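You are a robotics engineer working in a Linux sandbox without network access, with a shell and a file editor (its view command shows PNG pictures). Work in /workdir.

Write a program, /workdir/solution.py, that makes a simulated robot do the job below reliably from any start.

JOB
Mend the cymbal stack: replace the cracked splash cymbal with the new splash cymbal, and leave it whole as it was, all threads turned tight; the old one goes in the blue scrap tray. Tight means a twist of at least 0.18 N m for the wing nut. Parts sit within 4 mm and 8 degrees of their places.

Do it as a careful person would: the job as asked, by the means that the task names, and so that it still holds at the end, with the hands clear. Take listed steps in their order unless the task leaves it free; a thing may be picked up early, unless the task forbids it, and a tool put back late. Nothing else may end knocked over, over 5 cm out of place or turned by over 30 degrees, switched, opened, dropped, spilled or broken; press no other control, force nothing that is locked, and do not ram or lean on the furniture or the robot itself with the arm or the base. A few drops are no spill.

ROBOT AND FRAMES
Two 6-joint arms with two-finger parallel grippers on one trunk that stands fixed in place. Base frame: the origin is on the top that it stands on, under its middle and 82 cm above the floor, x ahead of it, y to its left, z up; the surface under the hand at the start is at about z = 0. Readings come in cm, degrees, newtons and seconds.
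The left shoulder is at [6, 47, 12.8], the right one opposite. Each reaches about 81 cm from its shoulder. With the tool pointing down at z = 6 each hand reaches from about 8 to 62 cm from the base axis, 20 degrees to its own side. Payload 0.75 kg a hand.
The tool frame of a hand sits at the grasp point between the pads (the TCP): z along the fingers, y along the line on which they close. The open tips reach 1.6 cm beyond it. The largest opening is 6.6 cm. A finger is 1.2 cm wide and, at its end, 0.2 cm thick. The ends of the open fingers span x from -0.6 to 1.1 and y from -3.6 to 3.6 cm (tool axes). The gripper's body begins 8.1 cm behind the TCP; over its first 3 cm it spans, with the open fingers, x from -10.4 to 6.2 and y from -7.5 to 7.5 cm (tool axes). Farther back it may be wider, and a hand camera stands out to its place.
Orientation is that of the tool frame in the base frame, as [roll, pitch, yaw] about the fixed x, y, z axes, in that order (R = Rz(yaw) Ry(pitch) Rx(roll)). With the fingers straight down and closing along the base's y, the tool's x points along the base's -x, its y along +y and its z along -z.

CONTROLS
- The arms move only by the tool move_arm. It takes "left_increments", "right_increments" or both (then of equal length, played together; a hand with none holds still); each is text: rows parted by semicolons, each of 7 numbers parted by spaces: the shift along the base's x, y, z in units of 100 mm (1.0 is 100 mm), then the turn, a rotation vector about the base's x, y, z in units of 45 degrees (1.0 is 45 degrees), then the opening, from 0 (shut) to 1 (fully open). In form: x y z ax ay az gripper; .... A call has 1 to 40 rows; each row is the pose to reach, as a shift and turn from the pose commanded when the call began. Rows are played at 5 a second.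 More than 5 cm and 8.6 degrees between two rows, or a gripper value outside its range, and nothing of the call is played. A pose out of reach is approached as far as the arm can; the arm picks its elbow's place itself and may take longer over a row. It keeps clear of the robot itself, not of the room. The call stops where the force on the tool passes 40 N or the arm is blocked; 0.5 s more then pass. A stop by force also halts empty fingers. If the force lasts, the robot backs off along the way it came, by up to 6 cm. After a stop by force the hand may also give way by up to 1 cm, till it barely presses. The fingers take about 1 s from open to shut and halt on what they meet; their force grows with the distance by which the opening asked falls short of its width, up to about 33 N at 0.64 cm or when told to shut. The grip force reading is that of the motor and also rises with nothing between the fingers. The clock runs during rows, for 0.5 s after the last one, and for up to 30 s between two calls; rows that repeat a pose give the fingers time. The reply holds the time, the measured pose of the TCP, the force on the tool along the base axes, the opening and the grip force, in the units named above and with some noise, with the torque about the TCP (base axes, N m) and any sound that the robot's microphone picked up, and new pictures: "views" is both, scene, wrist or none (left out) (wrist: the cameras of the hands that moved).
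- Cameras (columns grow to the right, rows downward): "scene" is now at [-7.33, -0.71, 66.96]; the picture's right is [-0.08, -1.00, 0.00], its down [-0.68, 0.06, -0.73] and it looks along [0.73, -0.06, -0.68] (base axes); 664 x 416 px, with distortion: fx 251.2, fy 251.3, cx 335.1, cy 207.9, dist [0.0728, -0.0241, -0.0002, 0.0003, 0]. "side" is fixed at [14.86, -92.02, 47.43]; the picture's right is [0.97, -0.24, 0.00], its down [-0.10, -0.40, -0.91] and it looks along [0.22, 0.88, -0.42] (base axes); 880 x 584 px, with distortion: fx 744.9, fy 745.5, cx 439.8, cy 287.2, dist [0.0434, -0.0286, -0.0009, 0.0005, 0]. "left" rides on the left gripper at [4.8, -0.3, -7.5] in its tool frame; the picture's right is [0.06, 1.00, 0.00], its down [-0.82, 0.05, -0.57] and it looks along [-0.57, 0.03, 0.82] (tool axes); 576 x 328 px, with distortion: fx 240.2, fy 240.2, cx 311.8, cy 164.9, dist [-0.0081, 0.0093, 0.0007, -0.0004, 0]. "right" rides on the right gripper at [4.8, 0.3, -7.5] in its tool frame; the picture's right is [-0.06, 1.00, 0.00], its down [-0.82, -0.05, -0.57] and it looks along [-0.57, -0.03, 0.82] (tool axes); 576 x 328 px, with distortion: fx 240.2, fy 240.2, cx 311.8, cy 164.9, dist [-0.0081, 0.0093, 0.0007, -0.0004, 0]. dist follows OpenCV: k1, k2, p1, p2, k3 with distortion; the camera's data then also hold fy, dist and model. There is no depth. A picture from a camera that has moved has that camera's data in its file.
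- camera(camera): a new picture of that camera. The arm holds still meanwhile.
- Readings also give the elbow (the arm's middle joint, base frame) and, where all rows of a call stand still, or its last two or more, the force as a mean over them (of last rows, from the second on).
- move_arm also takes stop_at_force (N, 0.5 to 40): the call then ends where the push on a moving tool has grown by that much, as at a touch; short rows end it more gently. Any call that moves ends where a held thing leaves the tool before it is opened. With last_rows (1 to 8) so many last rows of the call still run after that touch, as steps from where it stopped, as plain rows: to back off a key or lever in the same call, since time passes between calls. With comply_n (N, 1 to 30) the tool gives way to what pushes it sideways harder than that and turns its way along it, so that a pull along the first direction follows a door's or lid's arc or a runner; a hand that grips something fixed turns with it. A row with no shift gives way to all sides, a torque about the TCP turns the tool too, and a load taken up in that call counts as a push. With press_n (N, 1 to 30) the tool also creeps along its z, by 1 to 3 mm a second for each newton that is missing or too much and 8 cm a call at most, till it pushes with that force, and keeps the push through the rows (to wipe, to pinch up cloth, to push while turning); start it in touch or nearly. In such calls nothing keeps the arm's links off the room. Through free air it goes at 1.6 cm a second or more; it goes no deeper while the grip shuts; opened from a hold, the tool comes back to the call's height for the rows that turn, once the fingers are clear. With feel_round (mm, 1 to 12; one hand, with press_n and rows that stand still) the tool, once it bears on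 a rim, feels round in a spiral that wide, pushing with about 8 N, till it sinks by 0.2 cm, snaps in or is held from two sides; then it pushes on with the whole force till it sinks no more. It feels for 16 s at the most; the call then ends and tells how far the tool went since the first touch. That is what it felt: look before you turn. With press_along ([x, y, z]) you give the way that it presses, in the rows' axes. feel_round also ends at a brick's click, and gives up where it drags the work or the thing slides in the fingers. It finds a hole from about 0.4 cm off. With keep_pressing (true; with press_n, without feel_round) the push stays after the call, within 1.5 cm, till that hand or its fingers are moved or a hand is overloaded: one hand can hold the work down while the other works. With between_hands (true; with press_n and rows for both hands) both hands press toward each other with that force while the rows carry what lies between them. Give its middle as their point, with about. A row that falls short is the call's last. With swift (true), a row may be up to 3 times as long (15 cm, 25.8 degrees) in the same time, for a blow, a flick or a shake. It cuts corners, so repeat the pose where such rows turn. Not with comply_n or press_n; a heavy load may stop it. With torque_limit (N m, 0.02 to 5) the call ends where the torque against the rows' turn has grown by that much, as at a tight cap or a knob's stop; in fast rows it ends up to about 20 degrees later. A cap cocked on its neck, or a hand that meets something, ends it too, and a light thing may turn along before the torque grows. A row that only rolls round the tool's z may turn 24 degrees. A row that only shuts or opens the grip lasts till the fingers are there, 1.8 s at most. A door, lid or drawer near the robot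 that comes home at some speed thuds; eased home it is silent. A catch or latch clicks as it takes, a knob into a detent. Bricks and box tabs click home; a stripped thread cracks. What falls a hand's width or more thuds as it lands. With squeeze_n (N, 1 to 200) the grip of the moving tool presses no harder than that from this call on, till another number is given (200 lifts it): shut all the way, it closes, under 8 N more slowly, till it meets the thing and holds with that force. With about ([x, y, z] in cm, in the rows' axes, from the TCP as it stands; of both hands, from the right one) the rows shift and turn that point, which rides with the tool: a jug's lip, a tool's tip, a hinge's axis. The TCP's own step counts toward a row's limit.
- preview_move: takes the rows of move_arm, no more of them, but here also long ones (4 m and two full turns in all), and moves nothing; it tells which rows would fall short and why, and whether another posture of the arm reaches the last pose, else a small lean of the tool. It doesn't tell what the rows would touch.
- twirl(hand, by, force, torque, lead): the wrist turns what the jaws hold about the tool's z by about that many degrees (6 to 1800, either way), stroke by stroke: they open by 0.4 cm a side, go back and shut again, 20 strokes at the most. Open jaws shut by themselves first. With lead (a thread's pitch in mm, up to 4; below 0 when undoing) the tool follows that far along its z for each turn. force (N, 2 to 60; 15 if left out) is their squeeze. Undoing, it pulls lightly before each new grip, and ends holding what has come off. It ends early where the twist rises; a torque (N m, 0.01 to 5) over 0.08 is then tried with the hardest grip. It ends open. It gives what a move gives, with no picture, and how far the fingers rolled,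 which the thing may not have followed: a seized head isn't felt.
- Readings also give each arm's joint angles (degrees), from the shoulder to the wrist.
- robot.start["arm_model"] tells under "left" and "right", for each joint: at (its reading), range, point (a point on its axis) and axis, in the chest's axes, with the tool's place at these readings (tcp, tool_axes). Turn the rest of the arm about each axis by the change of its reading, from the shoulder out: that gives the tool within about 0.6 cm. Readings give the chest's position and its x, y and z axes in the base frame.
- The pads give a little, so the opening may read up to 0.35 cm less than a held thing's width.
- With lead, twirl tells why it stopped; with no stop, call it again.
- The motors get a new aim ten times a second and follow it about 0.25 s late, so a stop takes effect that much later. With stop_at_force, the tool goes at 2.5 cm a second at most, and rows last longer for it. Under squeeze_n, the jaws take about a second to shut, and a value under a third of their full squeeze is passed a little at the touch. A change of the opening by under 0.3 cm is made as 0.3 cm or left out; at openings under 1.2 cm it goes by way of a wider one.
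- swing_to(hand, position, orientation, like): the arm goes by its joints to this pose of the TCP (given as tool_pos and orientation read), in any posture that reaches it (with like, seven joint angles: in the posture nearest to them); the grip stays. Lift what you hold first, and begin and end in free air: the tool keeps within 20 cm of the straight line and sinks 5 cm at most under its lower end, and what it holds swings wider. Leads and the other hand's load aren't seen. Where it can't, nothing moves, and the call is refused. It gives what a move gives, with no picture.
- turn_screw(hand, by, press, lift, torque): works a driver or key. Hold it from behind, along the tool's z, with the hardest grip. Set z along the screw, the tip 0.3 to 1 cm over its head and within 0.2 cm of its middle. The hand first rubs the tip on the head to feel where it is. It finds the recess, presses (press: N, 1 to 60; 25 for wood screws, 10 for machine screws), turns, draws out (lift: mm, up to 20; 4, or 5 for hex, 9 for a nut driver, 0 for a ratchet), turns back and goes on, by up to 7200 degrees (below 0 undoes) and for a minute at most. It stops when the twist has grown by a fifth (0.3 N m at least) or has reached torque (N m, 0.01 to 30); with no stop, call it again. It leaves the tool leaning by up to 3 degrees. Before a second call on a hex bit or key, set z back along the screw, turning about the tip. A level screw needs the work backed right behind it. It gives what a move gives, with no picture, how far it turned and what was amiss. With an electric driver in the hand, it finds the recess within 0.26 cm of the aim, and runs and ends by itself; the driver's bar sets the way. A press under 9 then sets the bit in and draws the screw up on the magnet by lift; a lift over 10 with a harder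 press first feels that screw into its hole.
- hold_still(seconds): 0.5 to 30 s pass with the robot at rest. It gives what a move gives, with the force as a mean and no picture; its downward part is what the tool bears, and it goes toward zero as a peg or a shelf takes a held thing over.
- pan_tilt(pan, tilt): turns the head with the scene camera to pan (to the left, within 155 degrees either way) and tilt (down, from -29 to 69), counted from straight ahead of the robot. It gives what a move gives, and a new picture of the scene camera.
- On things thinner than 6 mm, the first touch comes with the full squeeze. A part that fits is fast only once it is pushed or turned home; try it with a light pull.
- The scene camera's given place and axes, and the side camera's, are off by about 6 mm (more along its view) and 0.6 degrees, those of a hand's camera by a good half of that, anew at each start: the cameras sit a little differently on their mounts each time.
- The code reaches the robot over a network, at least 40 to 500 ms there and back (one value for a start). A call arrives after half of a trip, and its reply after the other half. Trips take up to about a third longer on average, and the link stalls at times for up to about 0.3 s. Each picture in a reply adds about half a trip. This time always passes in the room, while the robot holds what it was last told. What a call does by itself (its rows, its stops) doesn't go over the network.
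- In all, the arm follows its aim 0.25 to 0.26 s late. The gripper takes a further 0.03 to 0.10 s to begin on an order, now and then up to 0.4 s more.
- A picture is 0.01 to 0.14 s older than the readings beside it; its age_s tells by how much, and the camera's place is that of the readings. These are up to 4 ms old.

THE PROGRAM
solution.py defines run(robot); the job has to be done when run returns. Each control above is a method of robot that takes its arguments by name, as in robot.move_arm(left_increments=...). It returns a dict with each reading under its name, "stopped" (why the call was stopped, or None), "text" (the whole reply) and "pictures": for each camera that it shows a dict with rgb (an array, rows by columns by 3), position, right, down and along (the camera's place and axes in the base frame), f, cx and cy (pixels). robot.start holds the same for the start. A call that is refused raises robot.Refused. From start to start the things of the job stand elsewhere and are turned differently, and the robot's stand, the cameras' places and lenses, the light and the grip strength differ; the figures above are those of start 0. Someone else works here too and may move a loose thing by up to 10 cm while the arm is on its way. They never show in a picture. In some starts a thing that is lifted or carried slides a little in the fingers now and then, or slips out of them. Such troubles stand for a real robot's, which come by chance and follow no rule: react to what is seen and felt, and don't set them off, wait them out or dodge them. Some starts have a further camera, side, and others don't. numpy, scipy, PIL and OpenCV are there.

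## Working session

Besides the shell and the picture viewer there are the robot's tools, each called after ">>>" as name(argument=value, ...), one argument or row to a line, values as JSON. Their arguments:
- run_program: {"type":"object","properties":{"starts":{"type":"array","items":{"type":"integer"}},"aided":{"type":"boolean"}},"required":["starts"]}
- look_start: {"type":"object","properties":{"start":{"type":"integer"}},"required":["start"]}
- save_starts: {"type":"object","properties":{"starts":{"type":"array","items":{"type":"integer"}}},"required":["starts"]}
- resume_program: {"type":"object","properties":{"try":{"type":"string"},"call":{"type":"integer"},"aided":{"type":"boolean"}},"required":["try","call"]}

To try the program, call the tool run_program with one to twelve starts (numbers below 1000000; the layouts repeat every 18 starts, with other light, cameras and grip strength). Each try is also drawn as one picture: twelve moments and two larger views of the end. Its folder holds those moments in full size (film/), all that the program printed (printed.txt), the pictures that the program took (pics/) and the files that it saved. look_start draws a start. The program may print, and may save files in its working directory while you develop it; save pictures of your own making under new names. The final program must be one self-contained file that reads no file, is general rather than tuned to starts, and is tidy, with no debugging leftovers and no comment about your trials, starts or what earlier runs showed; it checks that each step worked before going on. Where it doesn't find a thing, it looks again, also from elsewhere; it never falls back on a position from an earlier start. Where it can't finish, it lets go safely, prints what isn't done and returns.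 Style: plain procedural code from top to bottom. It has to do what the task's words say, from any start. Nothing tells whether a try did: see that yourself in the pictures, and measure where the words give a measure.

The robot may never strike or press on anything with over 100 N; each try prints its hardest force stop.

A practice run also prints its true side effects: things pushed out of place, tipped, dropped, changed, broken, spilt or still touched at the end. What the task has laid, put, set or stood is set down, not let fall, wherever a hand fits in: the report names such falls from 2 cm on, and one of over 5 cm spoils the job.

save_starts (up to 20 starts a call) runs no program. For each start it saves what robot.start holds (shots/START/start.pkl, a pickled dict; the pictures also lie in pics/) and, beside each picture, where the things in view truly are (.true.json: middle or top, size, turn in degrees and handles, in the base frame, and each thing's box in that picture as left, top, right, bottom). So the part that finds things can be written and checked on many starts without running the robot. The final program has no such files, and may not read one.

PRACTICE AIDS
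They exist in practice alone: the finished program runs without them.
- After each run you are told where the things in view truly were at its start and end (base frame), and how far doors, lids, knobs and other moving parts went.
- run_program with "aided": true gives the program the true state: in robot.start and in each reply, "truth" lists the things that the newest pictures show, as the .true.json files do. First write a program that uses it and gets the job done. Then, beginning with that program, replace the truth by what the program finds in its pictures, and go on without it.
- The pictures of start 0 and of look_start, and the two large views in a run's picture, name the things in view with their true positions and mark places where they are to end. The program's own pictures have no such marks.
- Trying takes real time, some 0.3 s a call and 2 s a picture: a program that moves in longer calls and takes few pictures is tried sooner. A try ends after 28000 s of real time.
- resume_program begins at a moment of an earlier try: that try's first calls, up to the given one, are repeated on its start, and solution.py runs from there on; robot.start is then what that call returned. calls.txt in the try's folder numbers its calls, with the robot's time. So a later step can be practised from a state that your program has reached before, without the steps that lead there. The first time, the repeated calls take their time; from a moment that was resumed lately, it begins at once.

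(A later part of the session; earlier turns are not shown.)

```bash
cd /workdir && cat src/g_handle.py
```

```text
# ------------------------------------------------------------------------ taking and setting down

def plan_of(poses, room=9.0, **details):
    return SimpleNamespace(poses=poses, room=room, **details)


def roomiest(cell, arm, plans, enough):
    """The first of these plans whose tool poses all leave enough room, else the roomiest."""
    best = plan_of([], 0.6)
    for plan in plans:
        path = []
        for pose in plan.poses:
            angles = angles_for(arm, pose) if plan.room > best.room else None
            if angles is None or (path and np.abs(angles - path[-1]).max() > 60):
                break
            plan.room = min(plan.room, clearance(cell, arm, angles, fingers=False))
            path.append(angles)
        if len(path) == len(plan.poses) and plan.room > best.room:
            best = plan
        if best.room >= enough:
            break
    return best


def best_plan(cell, arm, plans, enough=2.5):
    best = roomiest(cell, arm, plans, enough)
    trace("plan", arm.name, {k: v for k, v in vars(best).items() if np.isscalar(v)})  #dev
    if not best.poses:
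        raise Missed(f"the {arm.name} arm has no room for the next move")
    return best


def azimuths(arm, place, step=15, first=0):
    """All headings of the hand, from the one straight out from the shoulder."""
    outward = azimuth_of(place - arm.points[0]) + first
    return [outward + turn for turn in sorted(range(-180, 180, step), key=abs)]


def backed(pose, distance):
    return pose @ pose_of((0, 0, -distance))


def held_at(part, place, azimuth, tilt=0.0):
    """The tool pose that holds the part's entry at this place, its far side tilted down."""
    x, z = part.in_hand[0, :3], part.in_hand[2, :3]
    ahead = z if abs(z[2]) < 0.95 else -x
    axes = rotation(heading(azimuth + 90) * tilt) @ rotation(UP * (azimuth - azimuth_of(ahead)))
    return pose_of(place - axes[:, 2] * part.entry, axes) @ inverse(part.in_hand)


def take_hold(cell, arm, part, in_hand, widths):
    """Shuts the fingers, and checks by their opening that the part is between them."""
    opening = arm.opening
    set_fingers(cell, arm, 0.0, rows=4, squeeze_n=200 if part.is_cymbal else part.squeeze)
    trace("shut", part.name, arm.width, cell.reply[arm.name + "_gripper_force"])  #dev
    if not widths[0] < arm.width < widths[1]:
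        set_fingers(cell, arm, opening)
        return False
    note_held(arm, part, in_hand)
    return True


def finger_room(cell, part, poses, opening):
    points = np.vstack([carry(pose, both_fingers(6.6 * opening)) for pose in poses])
    if (points[:, 2] - floor_under(cell, points, but=part)).min() < 0.15:
        return 0.0
    return 9.0 if on_rod(cell, part) and not part.is_cymbal else 3 * things_gaps(cell, points, but=part).min()


def tip_height(cell, pose):
    """How far the open fingertips are above the ground."""
    points = carry(pose, both_fingers(6.6))
    return (points[:, 2] - floor_under(cell, points)).min()


# A grip names the point between the pads, how far the hand stays back from it, and the widths to expect.
FELT_SIDE, FELT_TIPS = ((0, 0, 1.5), 0.9, (2.3, 3.6)), ((0, 0, 1.4), 1.3, (2.3, 3.6))
WING_ENDS, WING_FACES = ((0, 0, 1.8), 0.5, (4.8, 5.5)), ((0, -2.0, 1.9), 0.8, (0.25, 0.7))
CROSSWISE = ((0, 0, 1.3), 0.9, (1.5, 3.6))


def grip_ways(cell, arm, part):
    """Ways to grip the felt or the nut: the part's turn, the hand's attitude, the grip and the most room it counts for.

    A part that has fallen over is gripped from as near its top as may be, or else crosswise. In a tight
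    place the hand may come askew: the part then turns a little as the fingers shut.
    """
    if lean_of(part) > UPRIGHT:
        level, grip = turning((0, -lean_of(part), 0)), FELT_SIDE if part is cell.felt else WING_ENDS
        turns = list(product(range(45, 136, 15), (0, 180)))
        return ([(level, (180, pitch, roll), grip, 1.4 - pitch / 300) for pitch, roll in turns]
                + [(level, (90, pitch, roll), CROSSWISE, 0.9) for pitch, roll in turns])
    if part is cell.felt:
        facing = azimuth_of(part.pose[:3, 0])
        spins = [turning(UP * (azimuth - facing)) for azimuth in azimuths(arm, part.pose[:3, 3], 10)]
        return ([(spin, (0, pitch, roll), FELT_SIDE, 9)
                 for roll, pitch, spin in product((0, 180), (60, 75, 45, 90), spins[::2])]
                + [(spin @ turning((skew, 0, 0), FELT_TIPS[0]), (0, pitch, 0), FELT_TIPS, 1.2 - abs(skew) / 100)
                   for skew, pitch, spin in product((0, 15, -15), (60, 48, 36), spins)])
    turns = list(product((0, 180), (90, 75, 60, 48, 36), (np.eye(4), turning(UP * 180))))
    return ([(turn, (0, pitch, roll), WING_ENDS, 9 if pitch > 40 else 1.4) for roll, pitch, turn in turns]
            + [(turn, (90, pitch, roll), WING_FACES, 1.3 if roll else 1.1) for roll, pitch, turn in turns]
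            + [(turn @ turning(UP * skew, grip[0]), (azimuth, pitch, roll), grip, 1.0 - abs(skew) / 200)
               for azimuth, grip, skews in ((0, WING_ENDS, (12, -12)), (90, WING_FACES, (15, -15, 30, -30, 45, -45)))
               for skew in skews for roll, pitch, turn in turns])


def way_out(cell, part, pose):
    """The hand's way from this grip into the open: up the rod, or out from under the cymbals' rims and back."""
    if on_rod(cell, part):
        return [shifted(pose, UP * (ROD_TOP + 2.5 - part.pose[2, 3]))]
    outward = (middle_of(part, part.pose) - on_stand(cell, 0)[:3, 3]) * [1, 1, 0]
    lacking = SPLASH.radius + part.radius + 1.2 - np.linalg.norm(outward) if part.pose[2, 3] < SPLASH_RIM else 0
    raised = shifted(pose, UP * 0.8 + unit(outward) * max(0, lacking))
    return [shifted(pose, UP * 0.8), raised, backed(raised, 2.5), backed(raised, 5)]


def small_grips(cell, arm, part):
    """Plans for taking the felt or the nut. The grip has to suit the later move to the rod as well."""
    outward = azimuth_of(cell.board[:3, 3] - arm.points[0])
    past_rod = on_stand(cell, ROD_TOP + 5)[:3, 3] + 3 * heading(outward)
    for margin, (turn, attitude, (middle, back, widths), merit) in product((1.6, 0.8), grip_ways(cell, arm, part)):
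        spin = turn if lean_of(part) <= UPRIGHT else np.eye(4)
        pose = part.pose @ backed(pose_of(carry(spin, middle), turn[:3, :3] @ tool_axes(*attitude)), back)
        pose = shifted(pose, UP * max(0, 0.25 - tip_height(cell, pose)))
        opening, away = min(1.0, (widths[1] + margin) / 6.6), way_out(cell, part, pose)
        room = min(merit, 2 * margin, finger_room(cell, part, [pose, backed(pose, 2), backed(pose, 4)], opening))
        if room > 0:
            later = room_at(cell, arm, pose_of(past_rod, tool_axes(outward, *attitude[1:])), fingers=False)
            carried = np.vstack([carry(other @ inverse(pose) @ part.pose, part.hull) for other in away[-2:]])
            room = min(room, 1.5 + later, 3 * things_gaps(cell, carried, but=part).min())
            yield plan_of([backed(pose, 5), pose] + away, room, spin=spin, opening=opening, widths=widths)


def pick_small(cell, arm, part):
    plan = best_plan(cell, arm, small_grips(cell, arm, part))
    expected = part.pose
    travel(cell, arm, plan.poses[0], plan.opening)
    if not see_again(cell, look(cell, arm.name), part):
        part.pose = None
        raise Missed(f"the {part.name} is not where it was")
    if np.linalg.norm(part.pose[:3, 3] - expected[:3, 3]) > 0.8:
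        raise Missed(f"the {part.name} has moved")
    hover, grip = (part.pose @ inverse(expected) @ pose for pose in plan.poses[:2])
    glide(cell, arm, backed(grip, 2.5), grip, step=0.6)
    settle(cell, arm, grip, (0.12, 0.12, 0.2))
    set_fingers(cell, arm, min(plan.opening, (plan.widths[1] + 0.4) / 6.6))
    away, step = way_out(cell, part, true_tool(arm)), 0.3 if on_rod(cell, part) else 0.5
    in_hand, middle = inverse(true_tool(arm)) @ part.pose @ plan.spin, UP * part.height / 2
    if part is cell.felt and in_hand[2, 2] > 0:
        in_hand = in_hand @ turning((0, 180, 0), middle)
    if not take_hold(cell, arm, part, shifted(in_hand, carry(in_hand, middle) * [0, -1, 0]), plan.widths):
        glide(cell, arm, hover)
        raise Missed(f"the fingers missed the {part.name}")
    glide(cell, arm, *away, step=step)
    see_held(cell, arm)


def loose(arm):
    """The opening that frees the part in the fingers."""
    return min(1.0, (arm.width + 2.2) / 6.6)


def lean_in_hand(part):
    return angle_between(part.in_hand[:3, 2], -UP)


def grounded(cell, part, pose):
    """The tool pose that sets the part, so turned, on the ground, or as near it as the fingertips allow."""
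    tool, lowest = pose @ inverse(part.in_hand), carry(pose, part.corners)[:, 2].min()
    return shifted(tool, UP * max(pose[2, 3] - lowest, 0.2 - tip_height(cell, tool)))


def parking_poses(cell, arm):
    """Poses in which to set the held part down, each with the most room that it counts for.

    A part that is held askew goes to the open table, as upright as may be or with its top to the side.
    """
    part = arm.held
    if lean_in_hand(part) > UPRIGHT:
        spot = on_board(cell, 5, 48 * arm.side, 0)[:3, 3]
        for tilt, azimuth, spin in product((12, 25, 40, 90, 114, 180), azimuths(arm, spot, 30, 105), (0, 180)):
            yield pose_of(spot) @ turning(UP * azimuth) @ turning((0, tilt, 0)) @ turning(UP * spin), 1.6 - tilt / 300
        return
    for y in (1, -7, 6) if part is cell.felt else (-7, 6.5, 1):
        spot = on_board(cell, -13, y, MAT_TOP)[:3, 3]
        for azimuth in azimuths(arm, spot):
            yield held_at(part, spot, azimuth) @ part.in_hand, 2 * things_gaps(cell, part.hull + spot).min()


def park(cell, arm):
    """Stands the nut or the felt on the mat in front of the stack."""
    part, plans = arm.held, []
    for rest, room in parking_poses(cell, arm):
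        pose = grounded(cell, part, rest)
        room = min(room, finger_room(cell, part, [shifted(pose, UP * 0.3)], loose(arm)))
        plans.append(plan_of([shifted(pose, UP * 4), pose, backed(pose, 5)], room, rest=rest))
    plan = best_plan(cell, arm, plans)
    travel(cell, arm, plan.poses[0])
    see_held(cell, arm)
    pose = grounded(cell, part, plan.rest)
    glide(cell, arm, shifted(pose, UP * 0.5))
    settle(cell, arm, shifted(pose, UP * 0.5), (0.3, 0.3, 0.2))
    glide(cell, arm, shifted(pose, -UP * 0.15), step=0.2)
    release_small(cell, arm, plan.rest[2, 3])


def release_small(cell, arm, height):
    part, tool = arm.held, true_tool(arm)
    pose = tool @ part.in_hand
    stands = angle_between(pose[:3, 2], UP) < UPRIGHT
    let_go(arm, pose_of([*pose[:2, 3], height], rotation(UP * azimuth_of(pose[:3, 0]))) if stands else None)
    set_fingers(cell, arm, loose(arm))
    glide(cell, arm, backed(tool, 5), step=0.7)
    if stands and not see_again(cell, look(cell, arm.name), part):
        part.pose = None
        raise Missed(f"the {part.name} did not stay where it was set")
    if stands and abs(part.pose[2, 3] - height) < 0.5:
        part.pose[2, 3] = height


# A cymbal is pinched by its rim, one finger under it. It is tipped for this, so that the hand
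# stays above the table. If it sags in the pinch it is tipped farther, but no more than is needed:
# each tilt comes with the most room that it is credited with.

TIP = 20.0
TILTS = {TIP: 9.0, 24.0: 1.3, 28.0: 1.2, 33.0: 1.1, 40.0: 1.0}


def pinch_on(part, azimuth, roll):
    """The tool's pose in the frame of a cymbal that it pinches."""
    axes = tool_axes(azimuth, -part.slope, roll)
    return pose_of(-part.radius * heading(azimuth) + axes[:, 2] * 0.6, axes)


def lower_tip_at(tip, azimuth, pitch, roll):
    """The pose of the open hand whose lower fingertip is at this place."""
    axes = tool_axes(azimuth, pitch, roll)
    return pose_of(tip - axes @ [0, -3.3 * np.sign(axes[2, 1]), 1.6], axes)


def scoop_poses(part, pose, azimuth, pitch, roll):
    """The open hand's way to having its lower fingertip under the rim of a resting cymbal."""
    ahead = unit(heading(azimuth) - pose[:3, 2] * (heading(azimuth) @ pose[:3, 2]))
    tip = pose[:3, 3] + ahead * (2.0 - part.radius) - UP * (0.45 + 2.0 * np.tan(np.radians(pitch)))
    under = lower_tip_at(tip, azimuth, pitch, roll)
    return [shifted(under, UP * 4 - 3 * heading(azimuth)), shifted(under, -3 * heading(azimuth)), under]


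def cymbal_grips(cell, part, headings):
    entry = carry(part.pose, UP * part.entry)
    lift = ROD_TOP + 3 - entry[2] if on_rod(cell, part) else 7
    for azimuth, pitch, roll in product(headings, (18, 26), (90, -90)):
        tipping = turning(heading(azimuth + 90) * TIP, entry + 1.5 * heading(azimuth))
        pinch = tipping @ pose_of(entry - UP * part.entry) @ pinch_on(part, azimuth, roll)
        poses = scoop_poses(part, part.pose, azimuth, pitch, roll) + [pinch, shifted(pinch, UP * lift)]
        yield plan_of(poses, azimuth=azimuth, pitch=pitch, roll=roll)


def see_cymbal(cell, arm, part, lean):
    if not any(see_again(cell, look(cell, name), part, 0.2, lean) for name in (arm.name, "scene")):
        part.pose = None
        raise Missed(f"the {part.name} is not where it should be")


def pick_cymbal(cell, arm, part):
    headings = [-arm.side * (90 + turn) for turn in sorted(range(-60, 61, 10), key=abs)]
    plan = best_plan(cell, arm, cymbal_grips(cell, part, headings))
    travel(cell, arm, plan.poses[0], 1.0)
    see_cymbal(cell, arm, part, 3.0)
    plan = next(other for other in cymbal_grips(cell, part, [plan.azimuth])
                if (other.pitch, other.roll) == (plan.pitch, plan.roll))
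    hover, before, under, pinch, lifted = plan.poses
    glide(cell, arm, before)
    settle(cell, arm, before, (0.2, 0.2, 0.15))
    glide(cell, arm, under, step=0.5)
    glide(cell, arm, pinch, opening=0.4, step=0.4)
    if not take_hold(cell, arm, part, inverse(pinch_on(part, plan.azimuth, plan.roll)), PINCH_WIDTHS):
        glide(cell, arm, under, before, hover, opening=1.0, step=0.5)
        raise Missed(f"the fingers missed the {part.name}")
    part.roll = plan.roll
    glide(cell, arm, lifted, step=0.3)


def way_from_under(cell, part):
    """A short shift that brings a fallen cymbal out from under the others, so that it can be lifted."""
    points = np.vstack([carry(part.pose, part.hull), ring(part.pose, part.radius, count=60)[:, 0]])
    for distance, rise, azimuth in product(np.arange(0, 8, 1.5), (1.0, 2.5), range(0, 360, 20)):
        shift = heading(azimuth) * distance + UP * rise
        covered = floor_under(cell, points + shift + UP * 20, but=part) > points[:, 2] + rise
        if not covered.any() and all(things_gaps(cell, points + shift * k, but=part).min() > -0.3 for k in (0.5, 1)):
            return shift
    return UP


def fallen_grips(cell, part):
    """Plans for pinching a fallen cymbal where its rim stands clear. A steeper hand tips it up as the fingers shut."""
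    away = way_from_under(cell, part)
    for steeper, skew, azimuth, roll in product(range(0, 49, 12), (0, 25, -25), range(0, 360, 15), (90, -90)):
        grip = pinch_on(part, azimuth, roll) @ turning((0, skew, 0), -UP * 0.6)
        pose = part.pose @ grip
        pose = turning(heading(azimuth_of(pose[:3, 2]) + 90) * steeper, carry(pose, UP * 0.5)) @ pose
        opening, lift = max(0.33, steeper / 85), 7 + 1.5 * part.radius * np.sin(np.radians(steeper))
        room = finger_room(cell, part, [pose, backed(pose, 2), backed(pose, 4)], opening)
        yield plan_of([backed(pose, 5), pose, shifted(pose, away), shifted(pose, away + UP * lift)],
                      min(room, 1.7 - steeper / 80 - abs(skew) / 125), grip=grip, roll=roll, opening=opening,
                      steeper=steeper, skew=skew, azimuth=azimuth, away=np.linalg.norm(away),  #dev
                      )


def pick_fallen_cymbal(cell, arm, part):
    plan, expected = best_plan(cell, arm, fallen_grips(cell, part), 1.7), part.pose
    travel(cell, arm, plan.poses[0], plan.opening)
    see_cymbal(cell, arm, part, 1.0)
    shift = (part.pose - expected) @ plan.grip[:, 3]
    hover, pinch, *away = (shifted(pose, shift[:3]) for pose in plan.poses)
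    glide(cell, arm, backed(pinch, 3))
    settle(cell, arm, backed(pinch, 3), (0.2, 0.2, 0.2))
    glide(cell, arm, pinch, step=0.5)
    if not take_hold(cell, arm, part, inverse(plan.grip), (PINCH_WIDTHS[0], 3.0)):
        part.pose = None
        glide(cell, arm, hover)
        raise Missed(f"the fingers missed the {part.name}")
    part.roll = plan.roll
    glide(cell, arm, *away, step=0.4)
    see_held(cell, arm)
    stand_by(cell, arm)
    see_leans(cell, look(cell, "scene"))


def thread_onto_rod(cell, arm, over_rod):
    """Lowers the held part's hole over the rod's end, feeling round for it if it catches there."""
    part = arm.held
    glide(cell, arm, over_rod(ROD_TOP + 1.3), step=0.6)
    see_held(cell, arm)
    glide(cell, arm, over_rod(ROD_TOP + 0.4), step=0.25)
    settle(cell, arm, over_rod(ROD_TOP + 0.4), (0.07, 0.07, 0.25), carry(part.in_hand, UP * part.entry))
    in_hand, pressing = part.in_hand, over_rod(ROD_TOP - 1.0)
    glide(cell, arm, pressing, step=0.2)
    for radius in (0.25, 0.4, 0.55, None):
        see_held(cell, arm)
        trace("entry", entry_of(cell, part), arm.force)  #dev
        if entry_of(cell, part)[2] < ROD_TOP - 0.5:
            return np.linalg.norm(entry_of(cell, part)[:2]) < 0.6
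        if radius:
            circle = [shifted(pressing, radius * heading(turn)) for turn in range(0, 400, 45)]
            glide(cell, arm, *circle, pressing, step=0.2)
    part.in_hand = in_hand
    return False


def put_on_rod(cell, arm, height):
    """Slides the held part down the rod until it rests at this height, and lets go of it."""
    part = arm.held
    seat, lowest = on_stand(cell, height), height + part.entry + (0.4 if part.is_cymbal else -0.1)

    def over_rod(level, way):
        return held_at(part, on_stand(cell, level)[:3, 3], *way)

    def plans():
        for tilt, azimuth in product(TILTS if part.is_cymbal else [0.0], azimuths(arm, seat[:3, 3], 10)):
            high, low = over_rod(ROD_TOP + 3, (azimuth, tilt)), over_rod(lowest, (azimuth, tilt))
            away = scoop_poses(part, seat, azimuth, 14, part.roll)[::-1] if part.is_cymbal else [backed(low, 5)]
            yield plan_of([high, low] + away, TILTS.get(tilt, 9.0), way=(azimuth, tilt))

    plan = best_plan(cell, arm, plans(), 2.0 if part.is_cymbal else 2.5)
    travel(cell, arm, plan.poses[0])
    if not thread_onto_rod(cell, arm, lambda level: over_rod(level, plan.way)):
        glide(cell, arm, over_rod(ROD_TOP + 3, plan.way), step=0.4)
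        raise Missed(f"the {part.name} did not go over the rod")
    glide(cell, arm, over_rod(lowest, plan.way), step=0.25)
    trace("lowest", entry_of(cell, part), arm.force)  #dev
    if part.is_cymbal:
        let_go(arm, seat)
        set_fingers(cell, arm, 0.5)
        under, before, hover = plan.poses[2:]
        glide(cell, arm, under, opening=1.0, step=0.3)
        glide(cell, arm, before, hover, step=0.6)
        see_cymbal(cell, arm, part, 4.0)
    else:
        release_small(cell, arm, height)
    if not on_rod(cell, part):
        raise Missed(f"the {part.name} is not on the rod")


def nudge_level(cell, arm, part):
    """A cymbal lies askew while its hole hangs on the rod's sleeve: a push at its low side frees it."""
    stand_by(cell, other_arm(cell, arm))
    for push in range(5):
        lean = part.pose[:3, 2]
        low = unit(lean * [1, 1, 0])
        rim = on_stand(cell, part.pose[2, 3] - part.radius * (lean @ low))[:3, 3] + low * part.radius
        plans = []
        for pitch, azimuth in product((70, 55, 85), azimuths(arm, rim)):
            axes = tool_axes(azimuth, pitch, 0)
            fingers = both_fingers(0) @ axes.T
            fingers -= UP * (fingers[:, 2].min() + 0.7)
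            pose = pose_of(rim + fingers[0] - axes @ FINGER[0] - low * (fingers[fingers[:, 2] < 0.4] @ low).min(), axes)
            poses = [shifted(pose, low + UP * 4), shifted(pose, low), shifted(pose, -low * (0.55 + 0.15 * push))]
            plans.append(plan_of(poses, finger_room(cell, part, poses, 0.0)))
        above, beside, pushing = best_plan(cell, arm, plans).poses
        travel(cell, arm, above, 0.0)
        glide(cell, arm, beside, step=0.6)
        settle(cell, arm, beside, (0.2, 0.2, 0.15), UP * 1.6)
        glide(cell, arm, pushing, step=0.15)
        trace("push", carry(inverse(cell.board), carry(true_tool(arm), UP * 1.6)), carry(inverse(cell.board), carry(pushing, UP * 1.6)))  #dev
        glide(cell, arm, beside, above, step=0.5)
        stand_by(cell, arm)
        if not see_again(cell, look(cell, "scene"), part, 0.2, 3.0, [on_stand(cell, part.seat), part.pose]):
            break
        if not is_askew(part):
            return
    part.pose = None
    raise Missed(f"the {part.name} does not lie level")


def stand_by(cell, arm):
    """Takes the hand, with what it holds, out of the other hand's way."""
    x, y, z = true_tool(arm)[:3, 3]
    if y * arm.side > 30 and z > 24 and (arm.held or arm.opening == 1):
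        return None
    if not arm.held:
        return travel(cell, arm, rest_pose(arm), 1.0)
    places = [np.array([x, y * arm.side, z]) for z in (24, 28) for y in (32, 26) for x in (30, 34)]
    plans = (plan_of([held_at(arm.held, place, azimuth, 35)])
             for place in places for azimuth in azimuths(arm, place)[:3])
    return travel(cell, arm, best_plan(cell, arm, plans, 3).poses[0])


def hand_over(cell, giver):
    """Passes the cymbal to the other hand, which pinches the opposite side of its rim."""
    part, taker = giver.held, other_arm(cell, giver)
    stand_by(cell, taker)
    plans = []
    for x, z, turn in product((30, 34, 38), (24, 28), (80, 70, 60)):
        place, azimuth = np.array([x, 0, z]), turn * giver.side
        pinch = pose_of(place - UP * part.entry) @ pinch_on(part, azimuth, 90)
        if all(room_at(cell, taker, backed(pinch, distance), fingers=False) > 2.5 for distance in (0, 6)):
            plans.append(plan_of([held_at(part, place, -azimuth)], azimuth=azimuth))
    plan = best_plan(cell, giver, plans)
    travel(cell, giver, plan.poses[0])
    see_held(cell, giver)
    pose = pose_now(cell, part)
    grip = pinch_on(part, plan.azimuth, 90)
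    pinch = pose_of(pose[:3, 3], axes_from(pose[:3, 2], heading(0))) @ grip
    travel(cell, taker, backed(pinch, 6), 1.0)
    glide(cell, taker, pinch)
    settle(cell, taker, pinch, (0.2, 0.2, 0.15))
    if giver.held is not part or not take_hold(cell, taker, part, inverse(grip), PINCH_WIDTHS):
        glide(cell, taker, backed(pinch, 6))
        raise Missed(f"the {taker.name} hand did not get hold of the {part.name}")
    giver.held, part.roll = None, 90
    set_fingers(cell, giver, 1.0)
    glide(cell, giver, backed(true_tool(giver), 6))


def laying_plans(part, ground, headings):
    """The far rim is set on the ground and the near rim is let down on the lower finger.

    That finger then stands up and leaves toward a corner, where the rim cannot follow it.
    """
    for tilt, azimuth in product(TILTS, headings):
        ahead, aside = heading(azimuth), heading(azimuth + 90)
        far = ground[:3, 3] + ahead * (part.radius + 0.5)
        near = far - ahead * 2 * part.radius
        down = held_at(part, far, azimuth, tilt + 1)
        rim = carry(down @ part.in_hand, part.hull[:18])
        lowest = rim[rim[:, 2].argmin()]
        down = shifted(down, far - lowest + aside * (aside @ (lowest - rim.mean(axis=0))))
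        corners = carry(ground, 0.92 * part.radius * np.array(list(product((-1, 1), (-1, 1), [0]))))
        corner = corners[(corners @ ahead).argmin()]
        tips = [(near + ahead * 2.7 + UP * 0.41 * part.radius, 24), (near + ahead * 1.8 + UP * 2.0, 45),
                (near + ahead + UP * 1.2, 62), (corner + UP * 1.1, 70), (corner + UP * 7, 70)]
        yield plan_of([shifted(down, UP * 6), shifted(down, UP * 0.7), down]
                      + [lower_tip_at(tip, azimuth, pitch, part.roll) for tip, pitch in tips],
                      TILTS[tilt], azimuth=azimuth, ground=ground)


def lay_flat(cell, arm, plan):
    glide(cell, arm, plan.poses[1])
    settle(cell, arm, plan.poses[1], (0.2, 0.2, 0.2))
    glide(cell, arm, plan.poses[2], step=0.2)
    let_go(arm, plan.ground)
    set_fingers(cell, arm, 0.4)
    for pose in plan.poses[3:]:
        glide(cell, arm, pose, opening=1.0, step=0.5)
    stand_by(cell, arm)


def lay_in_tray(cell, arm):
    part = arm.held

    def plans(*headings):
        return laying_plans(part, cell.tray @ pose_of(UP * TRAY_FLOOR), headings)

    see_held(cell, arm)
    see_tray(cell)
    plan = best_plan(cell, arm, plans(110, 100, 120, 90, 130, 80, 70, 60))
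    travel(cell, arm, plan.poses[0])
    see_held(cell, arm)
    moved = see_tray(cell)
    if moved is None or moved > 1.5:
        stand_by(cell, arm)
        raise Missed("the scrap tray is not where it was")
    lay_flat(cell, arm, best_plan(cell, arm, plans(plan.azimuth)))
    if not see_again(cell, look(cell, "scene"), part, 1.0, 2.0) or not in_tray(cell, part):
        raise Missed(f"the {part.name} does not lie flat in the tray")


def lay_aside(cell, arm):
    """Lays the held cymbal on the table beside the board."""
    headings = [-arm.side * turn for turn in range(-60, 121, 30)]
    grounds = [on_board(cell, x, y * arm.side, 0) for y in (50, 55) for x in (5, 10, 0, 15)]
    plan = best_plan(cell, arm, (plan for ground in grounds for plan in laying_plans(arm.held, ground, headings)))
    travel(cell, arm, plan.poses[0])
    lay_flat(cell, arm, plan)


def back_off(cell, arm):
    """After a mishap: lets go of anything on the rod, and draws the hand back from the work."""
    part = arm.held
    if part and not round_rod(cell, part):
        return
    if part:
        drop = max(0, entry_of(cell, part)[2] - part.seat - part.entry - 0.5)
        play(cell, arm, line_of(arm, [shifted(true_tool(arm), -UP * drop)], 0.3))
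        let_go(arm, None)
    if clearance(cell, arm, arm.angles) < 2.5:
        set_fingers(cell, arm, 1.0)
        for distance in (6, 4, 2):
            if room_at(cell, arm, backed(true_tool(arm), distance), fingers=False) > 0.3:
                return glide(cell, arm, backed(true_tool(arm), distance), step=0.6)
```

```bash
cd /workdir && cat src/f_find.py
```

```text
# ------------------------------------------------------------------------- finding the parts again

def distinct(cell, view, outline, part):
    """Drops the points of a cymbal's outline that are hidden, or could be mistaken for another cymbal's rim."""
    outline = unhidden(cell, view, outline, but=part)
    for other in resting_cymbals(cell) if part.is_cymbal else []:
        if other is not part:
            rim = project(view, ring(other.pose, other.radius, count=400)[:, 0])
            outline = outline[np.linalg.norm(project(view, outline[:, :1]) - rim, axis=2).min(axis=1) > 3.5]
    return outline


def fit_part(cell, view, part, guesses, spread, pivot=None, shape=None, search=True):
    """The pose near one of these at which the part lies on the picture's edges, and how well it does."""
    fits = []
    for searching, pose in product((False, True) if search else (False,), guesses):
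        middle = middle_of(part, pose) if pivot is None else pivot
        own = likeness(view, ring(pose, 0.6 * part.radius, 0.35 * part.height, 40)[:, 0]) if part is cell.bell else None
        for stage in (searching, False):
            outline = distinct(cell, view, outline_of(view, shape or part, pose), part)
            fit = fit_outline(view, outline, spread, middle, stage, own)
            pose = fit.pose = fit.motion @ pose
        fit.good = fit.share > (0.7 if part.is_cymbal else 0.5) and fit.count > 40
        fit.good &= part is not cell.felt or np.median(redness(view, ring(pose, 1.2, 1.9, 8)[:, 0])) > 0.1
        fits.append(fit)
        if fit.good and fit.share > 0.93:
            break
    fit = max(fits, key=lambda fit: (fit.good, fit.share))
    trace("fit", part.name, carry(inverse(cell.board), fit.pose[:3, 3]), rotation_vector(fit.pose), share=fit.share, n=fit.count, miss=fit.miss)  #dev
    return fit


def redness(view, points):
    red, green, blue = np.moveaxis(sample(cv2.blur(view.shade, (5, 5)), project(view, points)), -1, 0)
    return (red - 2 * green + blue) / (red + 0.02)


def see_again(cell, view, part, shift=0.4, lean=2.0, guesses=None, share=0.0, count=0):
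    """Corrects the pose of a resting part from a picture. Tells whether the part is there."""
    spread = spread_of(shift, shift, 0.2, lean, lean, 0.01 if part.is_cymbal else 10)
    fit = fit_part(cell, view, part, guesses or [part.pose], spread)
    note(cell, "again", view, part, fit.pose)  #dev
    if not fit.good or fit.share < share or fit.count < count:
        return False
    part.pose = part.last_pose = fit.pose
    return True


def see_held(cell, arm):
    """Measures how the part sits in the fingers: a cymbal from the head, the others from the hand."""
    part = arm.held
    view = look(cell, "scene" if part.is_cymbal else arm.name)
    tool = true_tool(arm)
    pivot, pose = carry(tool, UP * 0.6), tool @ part.in_hand
    fits = []
    for wide in (1, 3):
        sizes = (0.3, 0.1, 0.3, 2.0, 2.0, 1.0) if part.is_cymbal else (0.15, 0.03, 0.15, 0.7, 3.0, 1.0)
        spread = spread_of(*np.multiply(sizes, wide), axes=tool[:3, :3])
        shape = squashed(part, 0.92) if part is cell.felt else part
        fits.append(fit_part(cell, view, part, [pose], spread, pivot, shape))
        if fits[-1].share > 0.8:
            break
    fit = max(fits, key=lambda fit: fit.share)
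    if part is cell.felt:
        fits = [fit_part(cell, view, part, [fit.pose], spread, pivot, squashed(part, share), search=False)
                for share in np.arange(0.83, 1.0, 0.02)]
        fit = min(fits, key=lambda fit: fit.miss)
    note(cell, "held", view, part, fit.pose)  #dev
    trace("held change", change_of(inverse(tool) @ fit.pose @ inverse(part.in_hand), part.in_hand[:3, 3]))  #dev
    if fit.good:
        part.in_hand = inverse(tool) @ fit.pose
    return fit.good


def resting_poses(cell, part):
    """The ways in which the part may rest on a flat top, its middle over the origin: upright, lying or upside down."""
    ways = {0: 180, 114: 360, 180: 180} if part is cell.nut else {0: 1, 90: 180}
    for tilt, spins in ways.items():
        for spin in range(0, spins, 15):
            pose = turning(UP * spin) @ turning((0, tilt, 0)) @ pose_of(-UP * part.height / 2)
            yield shifted(pose, -UP * carry(pose, part.corners)[:, 2].min())


def poses_on_rod(cell, part):
    spins = range(0, 180, 30) if part is cell.nut else [0]
    return [on_stand(cell, part.seat + rise) @ turning(UP * spin) for spin in spins for rise in (0, 0.7)]


def blank_rims(cell, view, field):
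    for part in resting_cymbals(cell):
        rim = np.clip(project(view, ring(part.pose, part.radius)[:, 0]), -3000, 3000)
        cv2.polylines(field, [rim.round().astype(np.int32)], True, (0, 0), 9)


def strange_edges(cell, view, on_cymbals):
    """The sharp edges that a hand's picture shows on the open ground, or on the cymbals' faces."""
    pixels = np.dstack(np.indices(view.covered.shape)[::-1, 2::4, 2::4]).reshape(-1, 2)
    rays = np.c_[(pixels - view.middle) / view.focal, np.ones(len(pixels))] @ view.pose[:3, :3].T
    drops = view.pose[2, 3] - np.arange(MAT_TOP, ROD_TOP, 0.5)
    points = view.pose[:3, 3] + np.multiply.outer(drops, rays / np.maximum(-rays[:, 2:], 0.01))
    gaps = obstacle_gaps(cell, points.reshape(-1, 3)).reshape(points.shape[:2]).min(axis=0)
    known = (gaps < 0.6) | (np.abs(off_mat(cell, points[0])) < 1.0) | (rays[:, 2] > -0.4)
    field = edge_directions(view, 1.4)
    field -= 0.7 * cv2.GaussianBlur(field, (0, 0), 4)
    for part in resting_cymbals(cell) if on_cymbals else []:
        known &= ~behind_disc(view.pose[:3, 3], points[0], part.pose, part.radius + 2)
    blank_rims(cell, view, field)
    known = known.reshape(view.covered[2::4, 2::4].shape).astype(np.uint8)
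    field[cv2.resize(known, view.covered.shape[::-1], interpolation=cv2.INTER_NEAREST) > 0] = 0
    return field


def ground_at(cell, place):
    """The pose of the surface at this place, which slopes on a cymbal."""
    ways = np.array([heading(azimuth) for azimuth in (0, 90, 180, 270)])
    rises = floor_under(cell, place + UP + 0.1 * ways) - place[2]
    slope = np.where(np.abs(rises) < 0.05, rises / 0.2, 0) @ ways
    return pose_of(place, rotation(np.degrees(cross(slope, UP))))


def telling_places(cell, view, part, field, on_cymbals, reach):
    """Square by square, the free places within reach of the camera at which there is some sign of the part."""
    busy = cv2.blur(np.linalg.norm(field, axis=2), (25, 25))
    square = np.array(list(product(np.arange(0, 6, 0.3), np.arange(0, 6, 0.3), [0.0])))
    for x, y in product(range(-reach, reach, 6), repeat=2):
        places = square + [view.pose[0, 3] + x, view.pose[1, 3] + y, ROD_TOP * on_cymbals]
        places[:, 2] = floor_under(cell, places)
        keep = in_sight(view, places + UP) & (np.linalg.norm(places - view.pose[:3, 3], axis=1) < reach)
        keep &= (obstacle_gaps(cell, places + UP) > 0.7) & (places[:, 0] > 3)
        keep &= (places[:, 2] > TRAY_FLOOR) == on_cymbals
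        for other in resting_cymbals(cell):
            keep &= cylinder_gap(places, other.pose[:3, 3], DOME_RADIUS, 0, ROD_TOP) > 0.5
        if part is cell.felt:
            keep &= redness(view, places + UP * 1.6) > 0.1
        else:
            keep &= sample(busy, project(view, places + UP))[:, 0] > 0.08
        if keep.any():
            yield places[keep]


def likely_poses(cell, view, part, reach):
    """Tries the part's outline all over a hand's picture. Returns the poses, the likeliest first."""
    guesses, poses = [], list(resting_poses(cell, part))
    for on_cymbals in (False, True):
        field = strange_edges(cell, view, on_cymbals)
        for places in telling_places(cell, view, part, field, on_cymbals, reach):
            ground = ground_at(cell, places[len(places) // 2])
            for pose in poses:
                outline = outline_of(view, part, ground @ pose)
                outline = outline[::1 + len(outline) // 70]
                pixels = project(view, outline[:, 0] + places[:, None] - ground[:3, 3])
                scores = agreement(field, pixels, pixels_and_normals(view, outline)[1]) / len(outline)
                guesses.append((scores.max(), places[scores.argmax()], pose))
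    guesses.sort(key=lambda guess: -guess[0])
    trace("guesses", [(round(float(g[0]), 2), carry(inverse(cell.board), g[1]).round(1).tolist(), round(angle_between(g[2][:3, 2], UP))) for g in guesses[:4]])  #dev
    return [ground_at(cell, place) @ pose for score, place, pose in guesses if score > 0.15]


# The hand's headings, counted from straight out, for looking at a place from three sides.
SIDES = (0, 30, -30), (50, 70), (-50, -70)


def look_from(cell, target, distance, turns):
    """A picture of the target by the nearer free hand, or None if no hand can get there."""
    free = [arm for arm in cell.arms.values() if not arm.held]
    free.sort(key=lambda arm: np.linalg.norm(target - arm.points[0]))
    for arm, turn, pitch, roll in product(free, turns, (80, 65, 50, 35), (0, 180)):
        pose = aimed_at(target, tool_axes(azimuth_of(target - arm.points[0]) + turn, pitch, roll), distance, 25)
        if room_at(cell, arm, pose) > 2.5:
            stand_by(cell, other_arm(cell, arm))
            travel(cell, arm, pose, 1.0)
            return look(cell, arm.name)
    return None


def seen_at(cell, part, place):
    """Looks closely at a place, from two sides if need be. Tells whether the part rests there or nearby."""
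    for turns in ((0, 30, -30), (60, -60, 90, -90)):
        view = look_from(cell, place, 13 + 2 * part.radius, turns)
        poses = likely_poses(cell, view, part, 22 + 2 * int(part.radius))[:12] if view else []
        if poses and see_again(cell, view, part, 0.25, 1.0, poses, share=0.61, count=80):
            return True
    return False


def find_small(cell, part):
    """Looks for the nut or the felt: on the rod, near its last place, on the cymbals, then all over."""
    around, tried = part.last_pose[:3, 3] * [1, 1, 0] + UP, []
    tops = [middle_of(other, other.pose) for other in resting_cymbals(cell)]
    tops.sort(key=lambda top: np.linalg.norm(top - around))
    grounds = [on_board(cell, x, y, 1)[:3, 3] for x in (-14, 4) for y in (0, -22, 22)]
    stations = [(turns, target) for turns in SIDES for target in [around] + tops[:1]]
    for turns, target in stations + [(SIDES[0], target) for target in grounds + tops[1:]]:
        view = look_from(cell, target, 29, turns)
        if view is None:
            continue
        if see_again(cell, view, part, 0.15, 4, poses_on_rod(cell, part), share=0.65):
            return
        places = [middle_of(part, pose) for pose in likely_poses(cell, view, part, 42)]
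        places = [place for place in places if all(np.linalg.norm(place - other) > 3 for other in tried[-4:])]
        if places and seen_at(cell, part, places[0]):
            return
        tried += places[:1]
    raise Unfinished(f"the {part.name} was not found again")


def see_leans(cell, view, but=None):
    """Measures how the resting cymbals lean: they tip about their holes when something lies on them."""
    for part in resting_cymbals(cell):
        if part is not but:
            entry = carry(part.pose, UP * part.entry)
            guesses = [part.pose, pose_of(entry - UP * part.entry)]
            fit = fit_part(cell, view, part, guesses, spread_of(0.1, 0.1, 0.1, 10, 10, 0.01), entry)
            note(cell, "lean", view, part, fit.pose)  #dev
            if fit.good:
                part.pose = fit.pose


def likely_rims(cell, view, part):
    """Tries a cymbal's rim on the edges that are new in the head's picture. Yields poses, the likeliest first."""
    field, before = edge_directions(view, 1.6), edge_directions(cell.first_view, 1.6)
    field *= np.clip(1 - (field * before).sum(axis=2) / ((field * field).sum(axis=2) + 1e-6), 0, 1)[..., None]
    blank_rims(cell, view, field)
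    places = np.array(list(product(np.arange(2, 62, 0.8), np.arange(-62, 62, 0.8), [MAT_TOP])))
    leans = [np.zeros(3)] + [heading(azimuth) * tilt for tilt in (20, 38) for azimuth in range(0, 360, 45)]
    poses = [pose_of(UP * part.radius * np.sin(np.radians(np.linalg.norm(lean))), rotation(lean)) for lean in leans]
    rims = [ring(pose, part.radius, count=30) for pose in poses]
    scores = np.array([agreement(field, *pixels_and_normals(view, rim + places[:, None, None])) for rim in rims])
    for _ in range(3):
        lean, place = np.unravel_index(scores.argmax(), scores.shape)
        trace("rim guess", scores.max() / 30, carry(inverse(cell.board), places[place]), leans[lean])  #dev
        yield shifted(poses[lean], places[place])
        scores[:, np.linalg.norm(places - places[place], axis=1) < 5] = -np.inf


def see_fallen_cymbal(cell, head, views, part, pose):
    """Fits a cymbal's rim to several pictures, as one leaves its lean in doubt. Its hole tells which side is up."""
    for shift, lean in ((1.5, 14), (1.0, 10), (0.3, 3)):
        spread, pivot = spread_of(shift, shift, shift, lean, lean, 0.01), pose[:3, 3]
        pose = nudge(search_outline([head] + views, ring(pose, part.radius, count=60), spread, pivot), pivot) @ pose
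    fitting = 0
    for view in views:
        fit = fit_outline(view, distinct(cell, view, outline_of(view, part, pose), part), spread, pivot, search=False)
        pose, spread = fit.motion @ pose, np.linalg.inv(np.linalg.inv(spread) + 0.1 * fit.information)
        fitting += fit.share > 0.6 and fit.count > 40
        trace("view", fit.share, fit.count)  #dev
    sides = [pose, pose @ turning((180, 0, 0))]
    holes = [ring(side, HOLE_RADIUS, part.entry, 20) for side in sides]
    scores = sum(agreement(edge_directions(view, 2.0), *pixels_and_normals(view, np.array(holes))) for view in views)
    trace("fallen", carry(inverse(cell.board), pose[:3, 3]), pose[:3, 2], fitting, scores)  #dev
    if fitting < 2 or np.max(scores) < 20:
        return False
    part.pose = part.last_pose = sides[np.argmax(scores)]
    note(cell, "fallen", views[-1], part, part.pose)  #dev
    see_leans(cell, head, but=part)
    return True


def find_cymbal(cell, part):
    """Looks for a cymbal wherever the head sees a new rim, on the rod and at its last place."""
    for arm in cell.arms.values():
        stand_by(cell, arm)
    head, known = look(cell, "scene"), poses_on_rod(cell, part) + [part.last_pose]
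    see_leans(cell, head)
    for pose in [*likely_rims(cell, head, part), *known[1:]]:
        views = list(filter(None, (look_from(cell, pose[:3, 3], 20 + part.radius, turns) for turns in SIDES)))
        if (see_fallen_cymbal(cell, head, views, part, pose)
                or any(see_again(cell, view, part, 0.15, 4, known) for view in views)):
            return
    raise Unfinished(f"the {part.name} was not found again")


def see_stand(cell):
    """Looks whether the loose stand has been shifted, by its base and the rims of the cymbals on it."""
    move_stand(cell, np.zeros(2))
    view, foot = look(cell, "scene"), on_stand(cell, 0)
    rims = [ring(part.pose, part.radius) for part in stack_of(cell) if part.is_cymbal]
    base = ring(foot, BASE_RADIUS, MAT_TOP, 120)
    near_side = base[(base[:, 0] - foot[:3, 3]) @ unit(foot[:3, 3]) < -1]
    outline = unhidden(cell, view, np.vstack([near_side] + rims))
    fit = fit_outline(view, outline, spread_of(0.6, 0.6, 0.01, 0.01, 0.01, 0.01), foot[:3, 3])
    shift = (inverse(foot) @ fit.motion @ foot)[:2, 3]
    trace("stand", shift, share=fit.share, n=fit.count)  #dev
    if fit.share > 0.8 and fit.count > 40 and np.linalg.norm(shift) > 0.25:
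        move_stand(cell, shift)


def see_tray(cell):
    """Corrects the tray's pose from its blue patch in the head's picture. Tells how far it had moved, or None."""
    view = look(cell, "scene")
    red, _, blue = np.moveaxis(view.shade, -1, 0)
    view.shade = view.light = np.dstack([4 * np.clip((blue - red) / (blue + red + 0.05), 0.05, 0.25)] * 3)
    box = solid_of(np.array(list(product(*[(0.25 - TRAY_WIDTH / 2, TRAY_WIDTH / 2 - 0.25)] * 2, (MAT_TOP, TRAY_TOP)))))
    pose = cell.tray
    for shift, turn in ((4, 10), (0.6, 2)):
        outline = unhidden(cell, view, carry(pose, silhouette(carry(inverse(pose), view.pose[:3, 3]), box))[::2])
        fit = fit_outline(view, outline, spread_of(shift, shift, 0.01, 0.01, 0.01, turn), pose[:3, 3])
        pose = fit.motion @ pose
    trace("tray", difference(pose, cell.tray), share=fit.share, n=fit.count)  #dev
    if fit.share < 0.4 or fit.count < 40:
        return None
    before, cell.tray = cell.tray, pose
    return np.linalg.norm(pose[:3, 3] - before[:3, 3])
```

```bash
cd /workdir && cat fp_.py; for k in 3 14 1; do echo == $k; ./tr 081_start$k "STEP|plan|fallen|DROP|MISSED" 200 | awk '/DROP/{c++} c>=2' | head -12; done
```

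```text
from ov import *
import time
S.trace=lambda *a,**k: None
for r,cell in pickle.load(open('/tmp/fallen.pkl','rb')).items():
    for a in cell.arms.values(): a.angles=angles_for(a,rest_pose(a))
    for a in cell.arms.values():
        t0=time.time(); p=roomiest(cell,a,fallen_grips(cell,cell.bell),1.7)
        if p.poses: print(r[9:],a.name,' '.join(f'{k} {float(v):.2f}' for k,v in vars(p).items() if np.isscalar(v)),'hand az %.0f pitch %.0f z %.1f'%(azimuth_of(p.poses[1][:3,2]),-np.degrees(np.arcsin(p.poses[1][2,2])),p.poses[1][2,3]),'%.1fs'%(time.time()-t0))
== 3
225 t507 DROP bell hand_over 0.45 [-10.11  18.42  27.22]
225 t507 MISSED dropped on purpose
226 t507 STEP [] lost ['bell'] held [None, None]
234 t524 fallen [0.02 0.14 1.75] [ 0.02 -0.01  1.  ] 2 [44.69  1.41]
234 t524 NOTE fallen bell true [-11.8  19.    3. ] tilt 155 yaw 8.00 err [ 11.84 -18.87  -0.3 ]
234 t524 STEP [] lost [] held [None, None]
235 t530 plan right {'room': 0.6}
235 t530 MISSED the right arm has no room for the next move
236 t530 STEP [] lost [] held [None, None]
236 t530 plan right {'room': 0.6}
236 t530 MISSED the right arm has no room for the next move
237 t530 STEP [] lost [] held [None, None]
== 14
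289 t677 DROP bell put_on_rod 0.93 [ 1.06 -2.43 16.17]
289 t677 MISSED dropped on purpose
290 t677 STEP ['new', 'felt'] lost ['bell'] held [None, None]
300 t703 fallen [-0.5  -7.36  4.67] [-0.05 -0.54  0.84] 3 [82.75 -3.93]
300 t703 NOTE fallen bell true [-0.5 -7.8  5.4] tilt 33 yaw -43.00 err [-0.1  -0.07  0.06]
300 t703 STEP ['new', 'felt'] lost [] held [None, None]
301 t709 plan left {'room': 0.6}
301 t709 MISSED the left arm has no room for the next move
302 t709 STEP ['new', 'felt'] lost [] held [None, None]
302 t709 plan left {'room': 0.6}
302 t709 MISSED the left arm has no room for the next move
303 t709 STEP ['new', 'felt'] lost [] held [None, None]
== 1
230 t555 DROP bell hand_over 0.50 [-19.26  -0.12  22.3 ]
230 t555 MISSED dropped on purpose
231 t555 STEP [] lost ['bell'] held [None, None]
239 t573 fallen [0.11 0.01 1.9 ] [0.02 0.01 1.  ] 1 [32.32 -0.4 ]
245 t589 fallen [-22.64  11.16   1.81] [ 0. -0.  1.] 3 [-12.95  78.17]
245 t589 NOTE fallen bell true [-22.6  11.1   1. ] tilt 180 yaw 100.00 err [-0.03  0.09 -0.14]
245 t589 STEP [] lost [] held [None, None]
247 t597 plan left {'room': 0.6}
247 t597 MISSED the left arm has no room for the next move
248 t597 STEP [] lost [] held [None, None]
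248 t597 plan left {'room': 0.6}
248 t597 MISSED the left arm has no room for the next move
```

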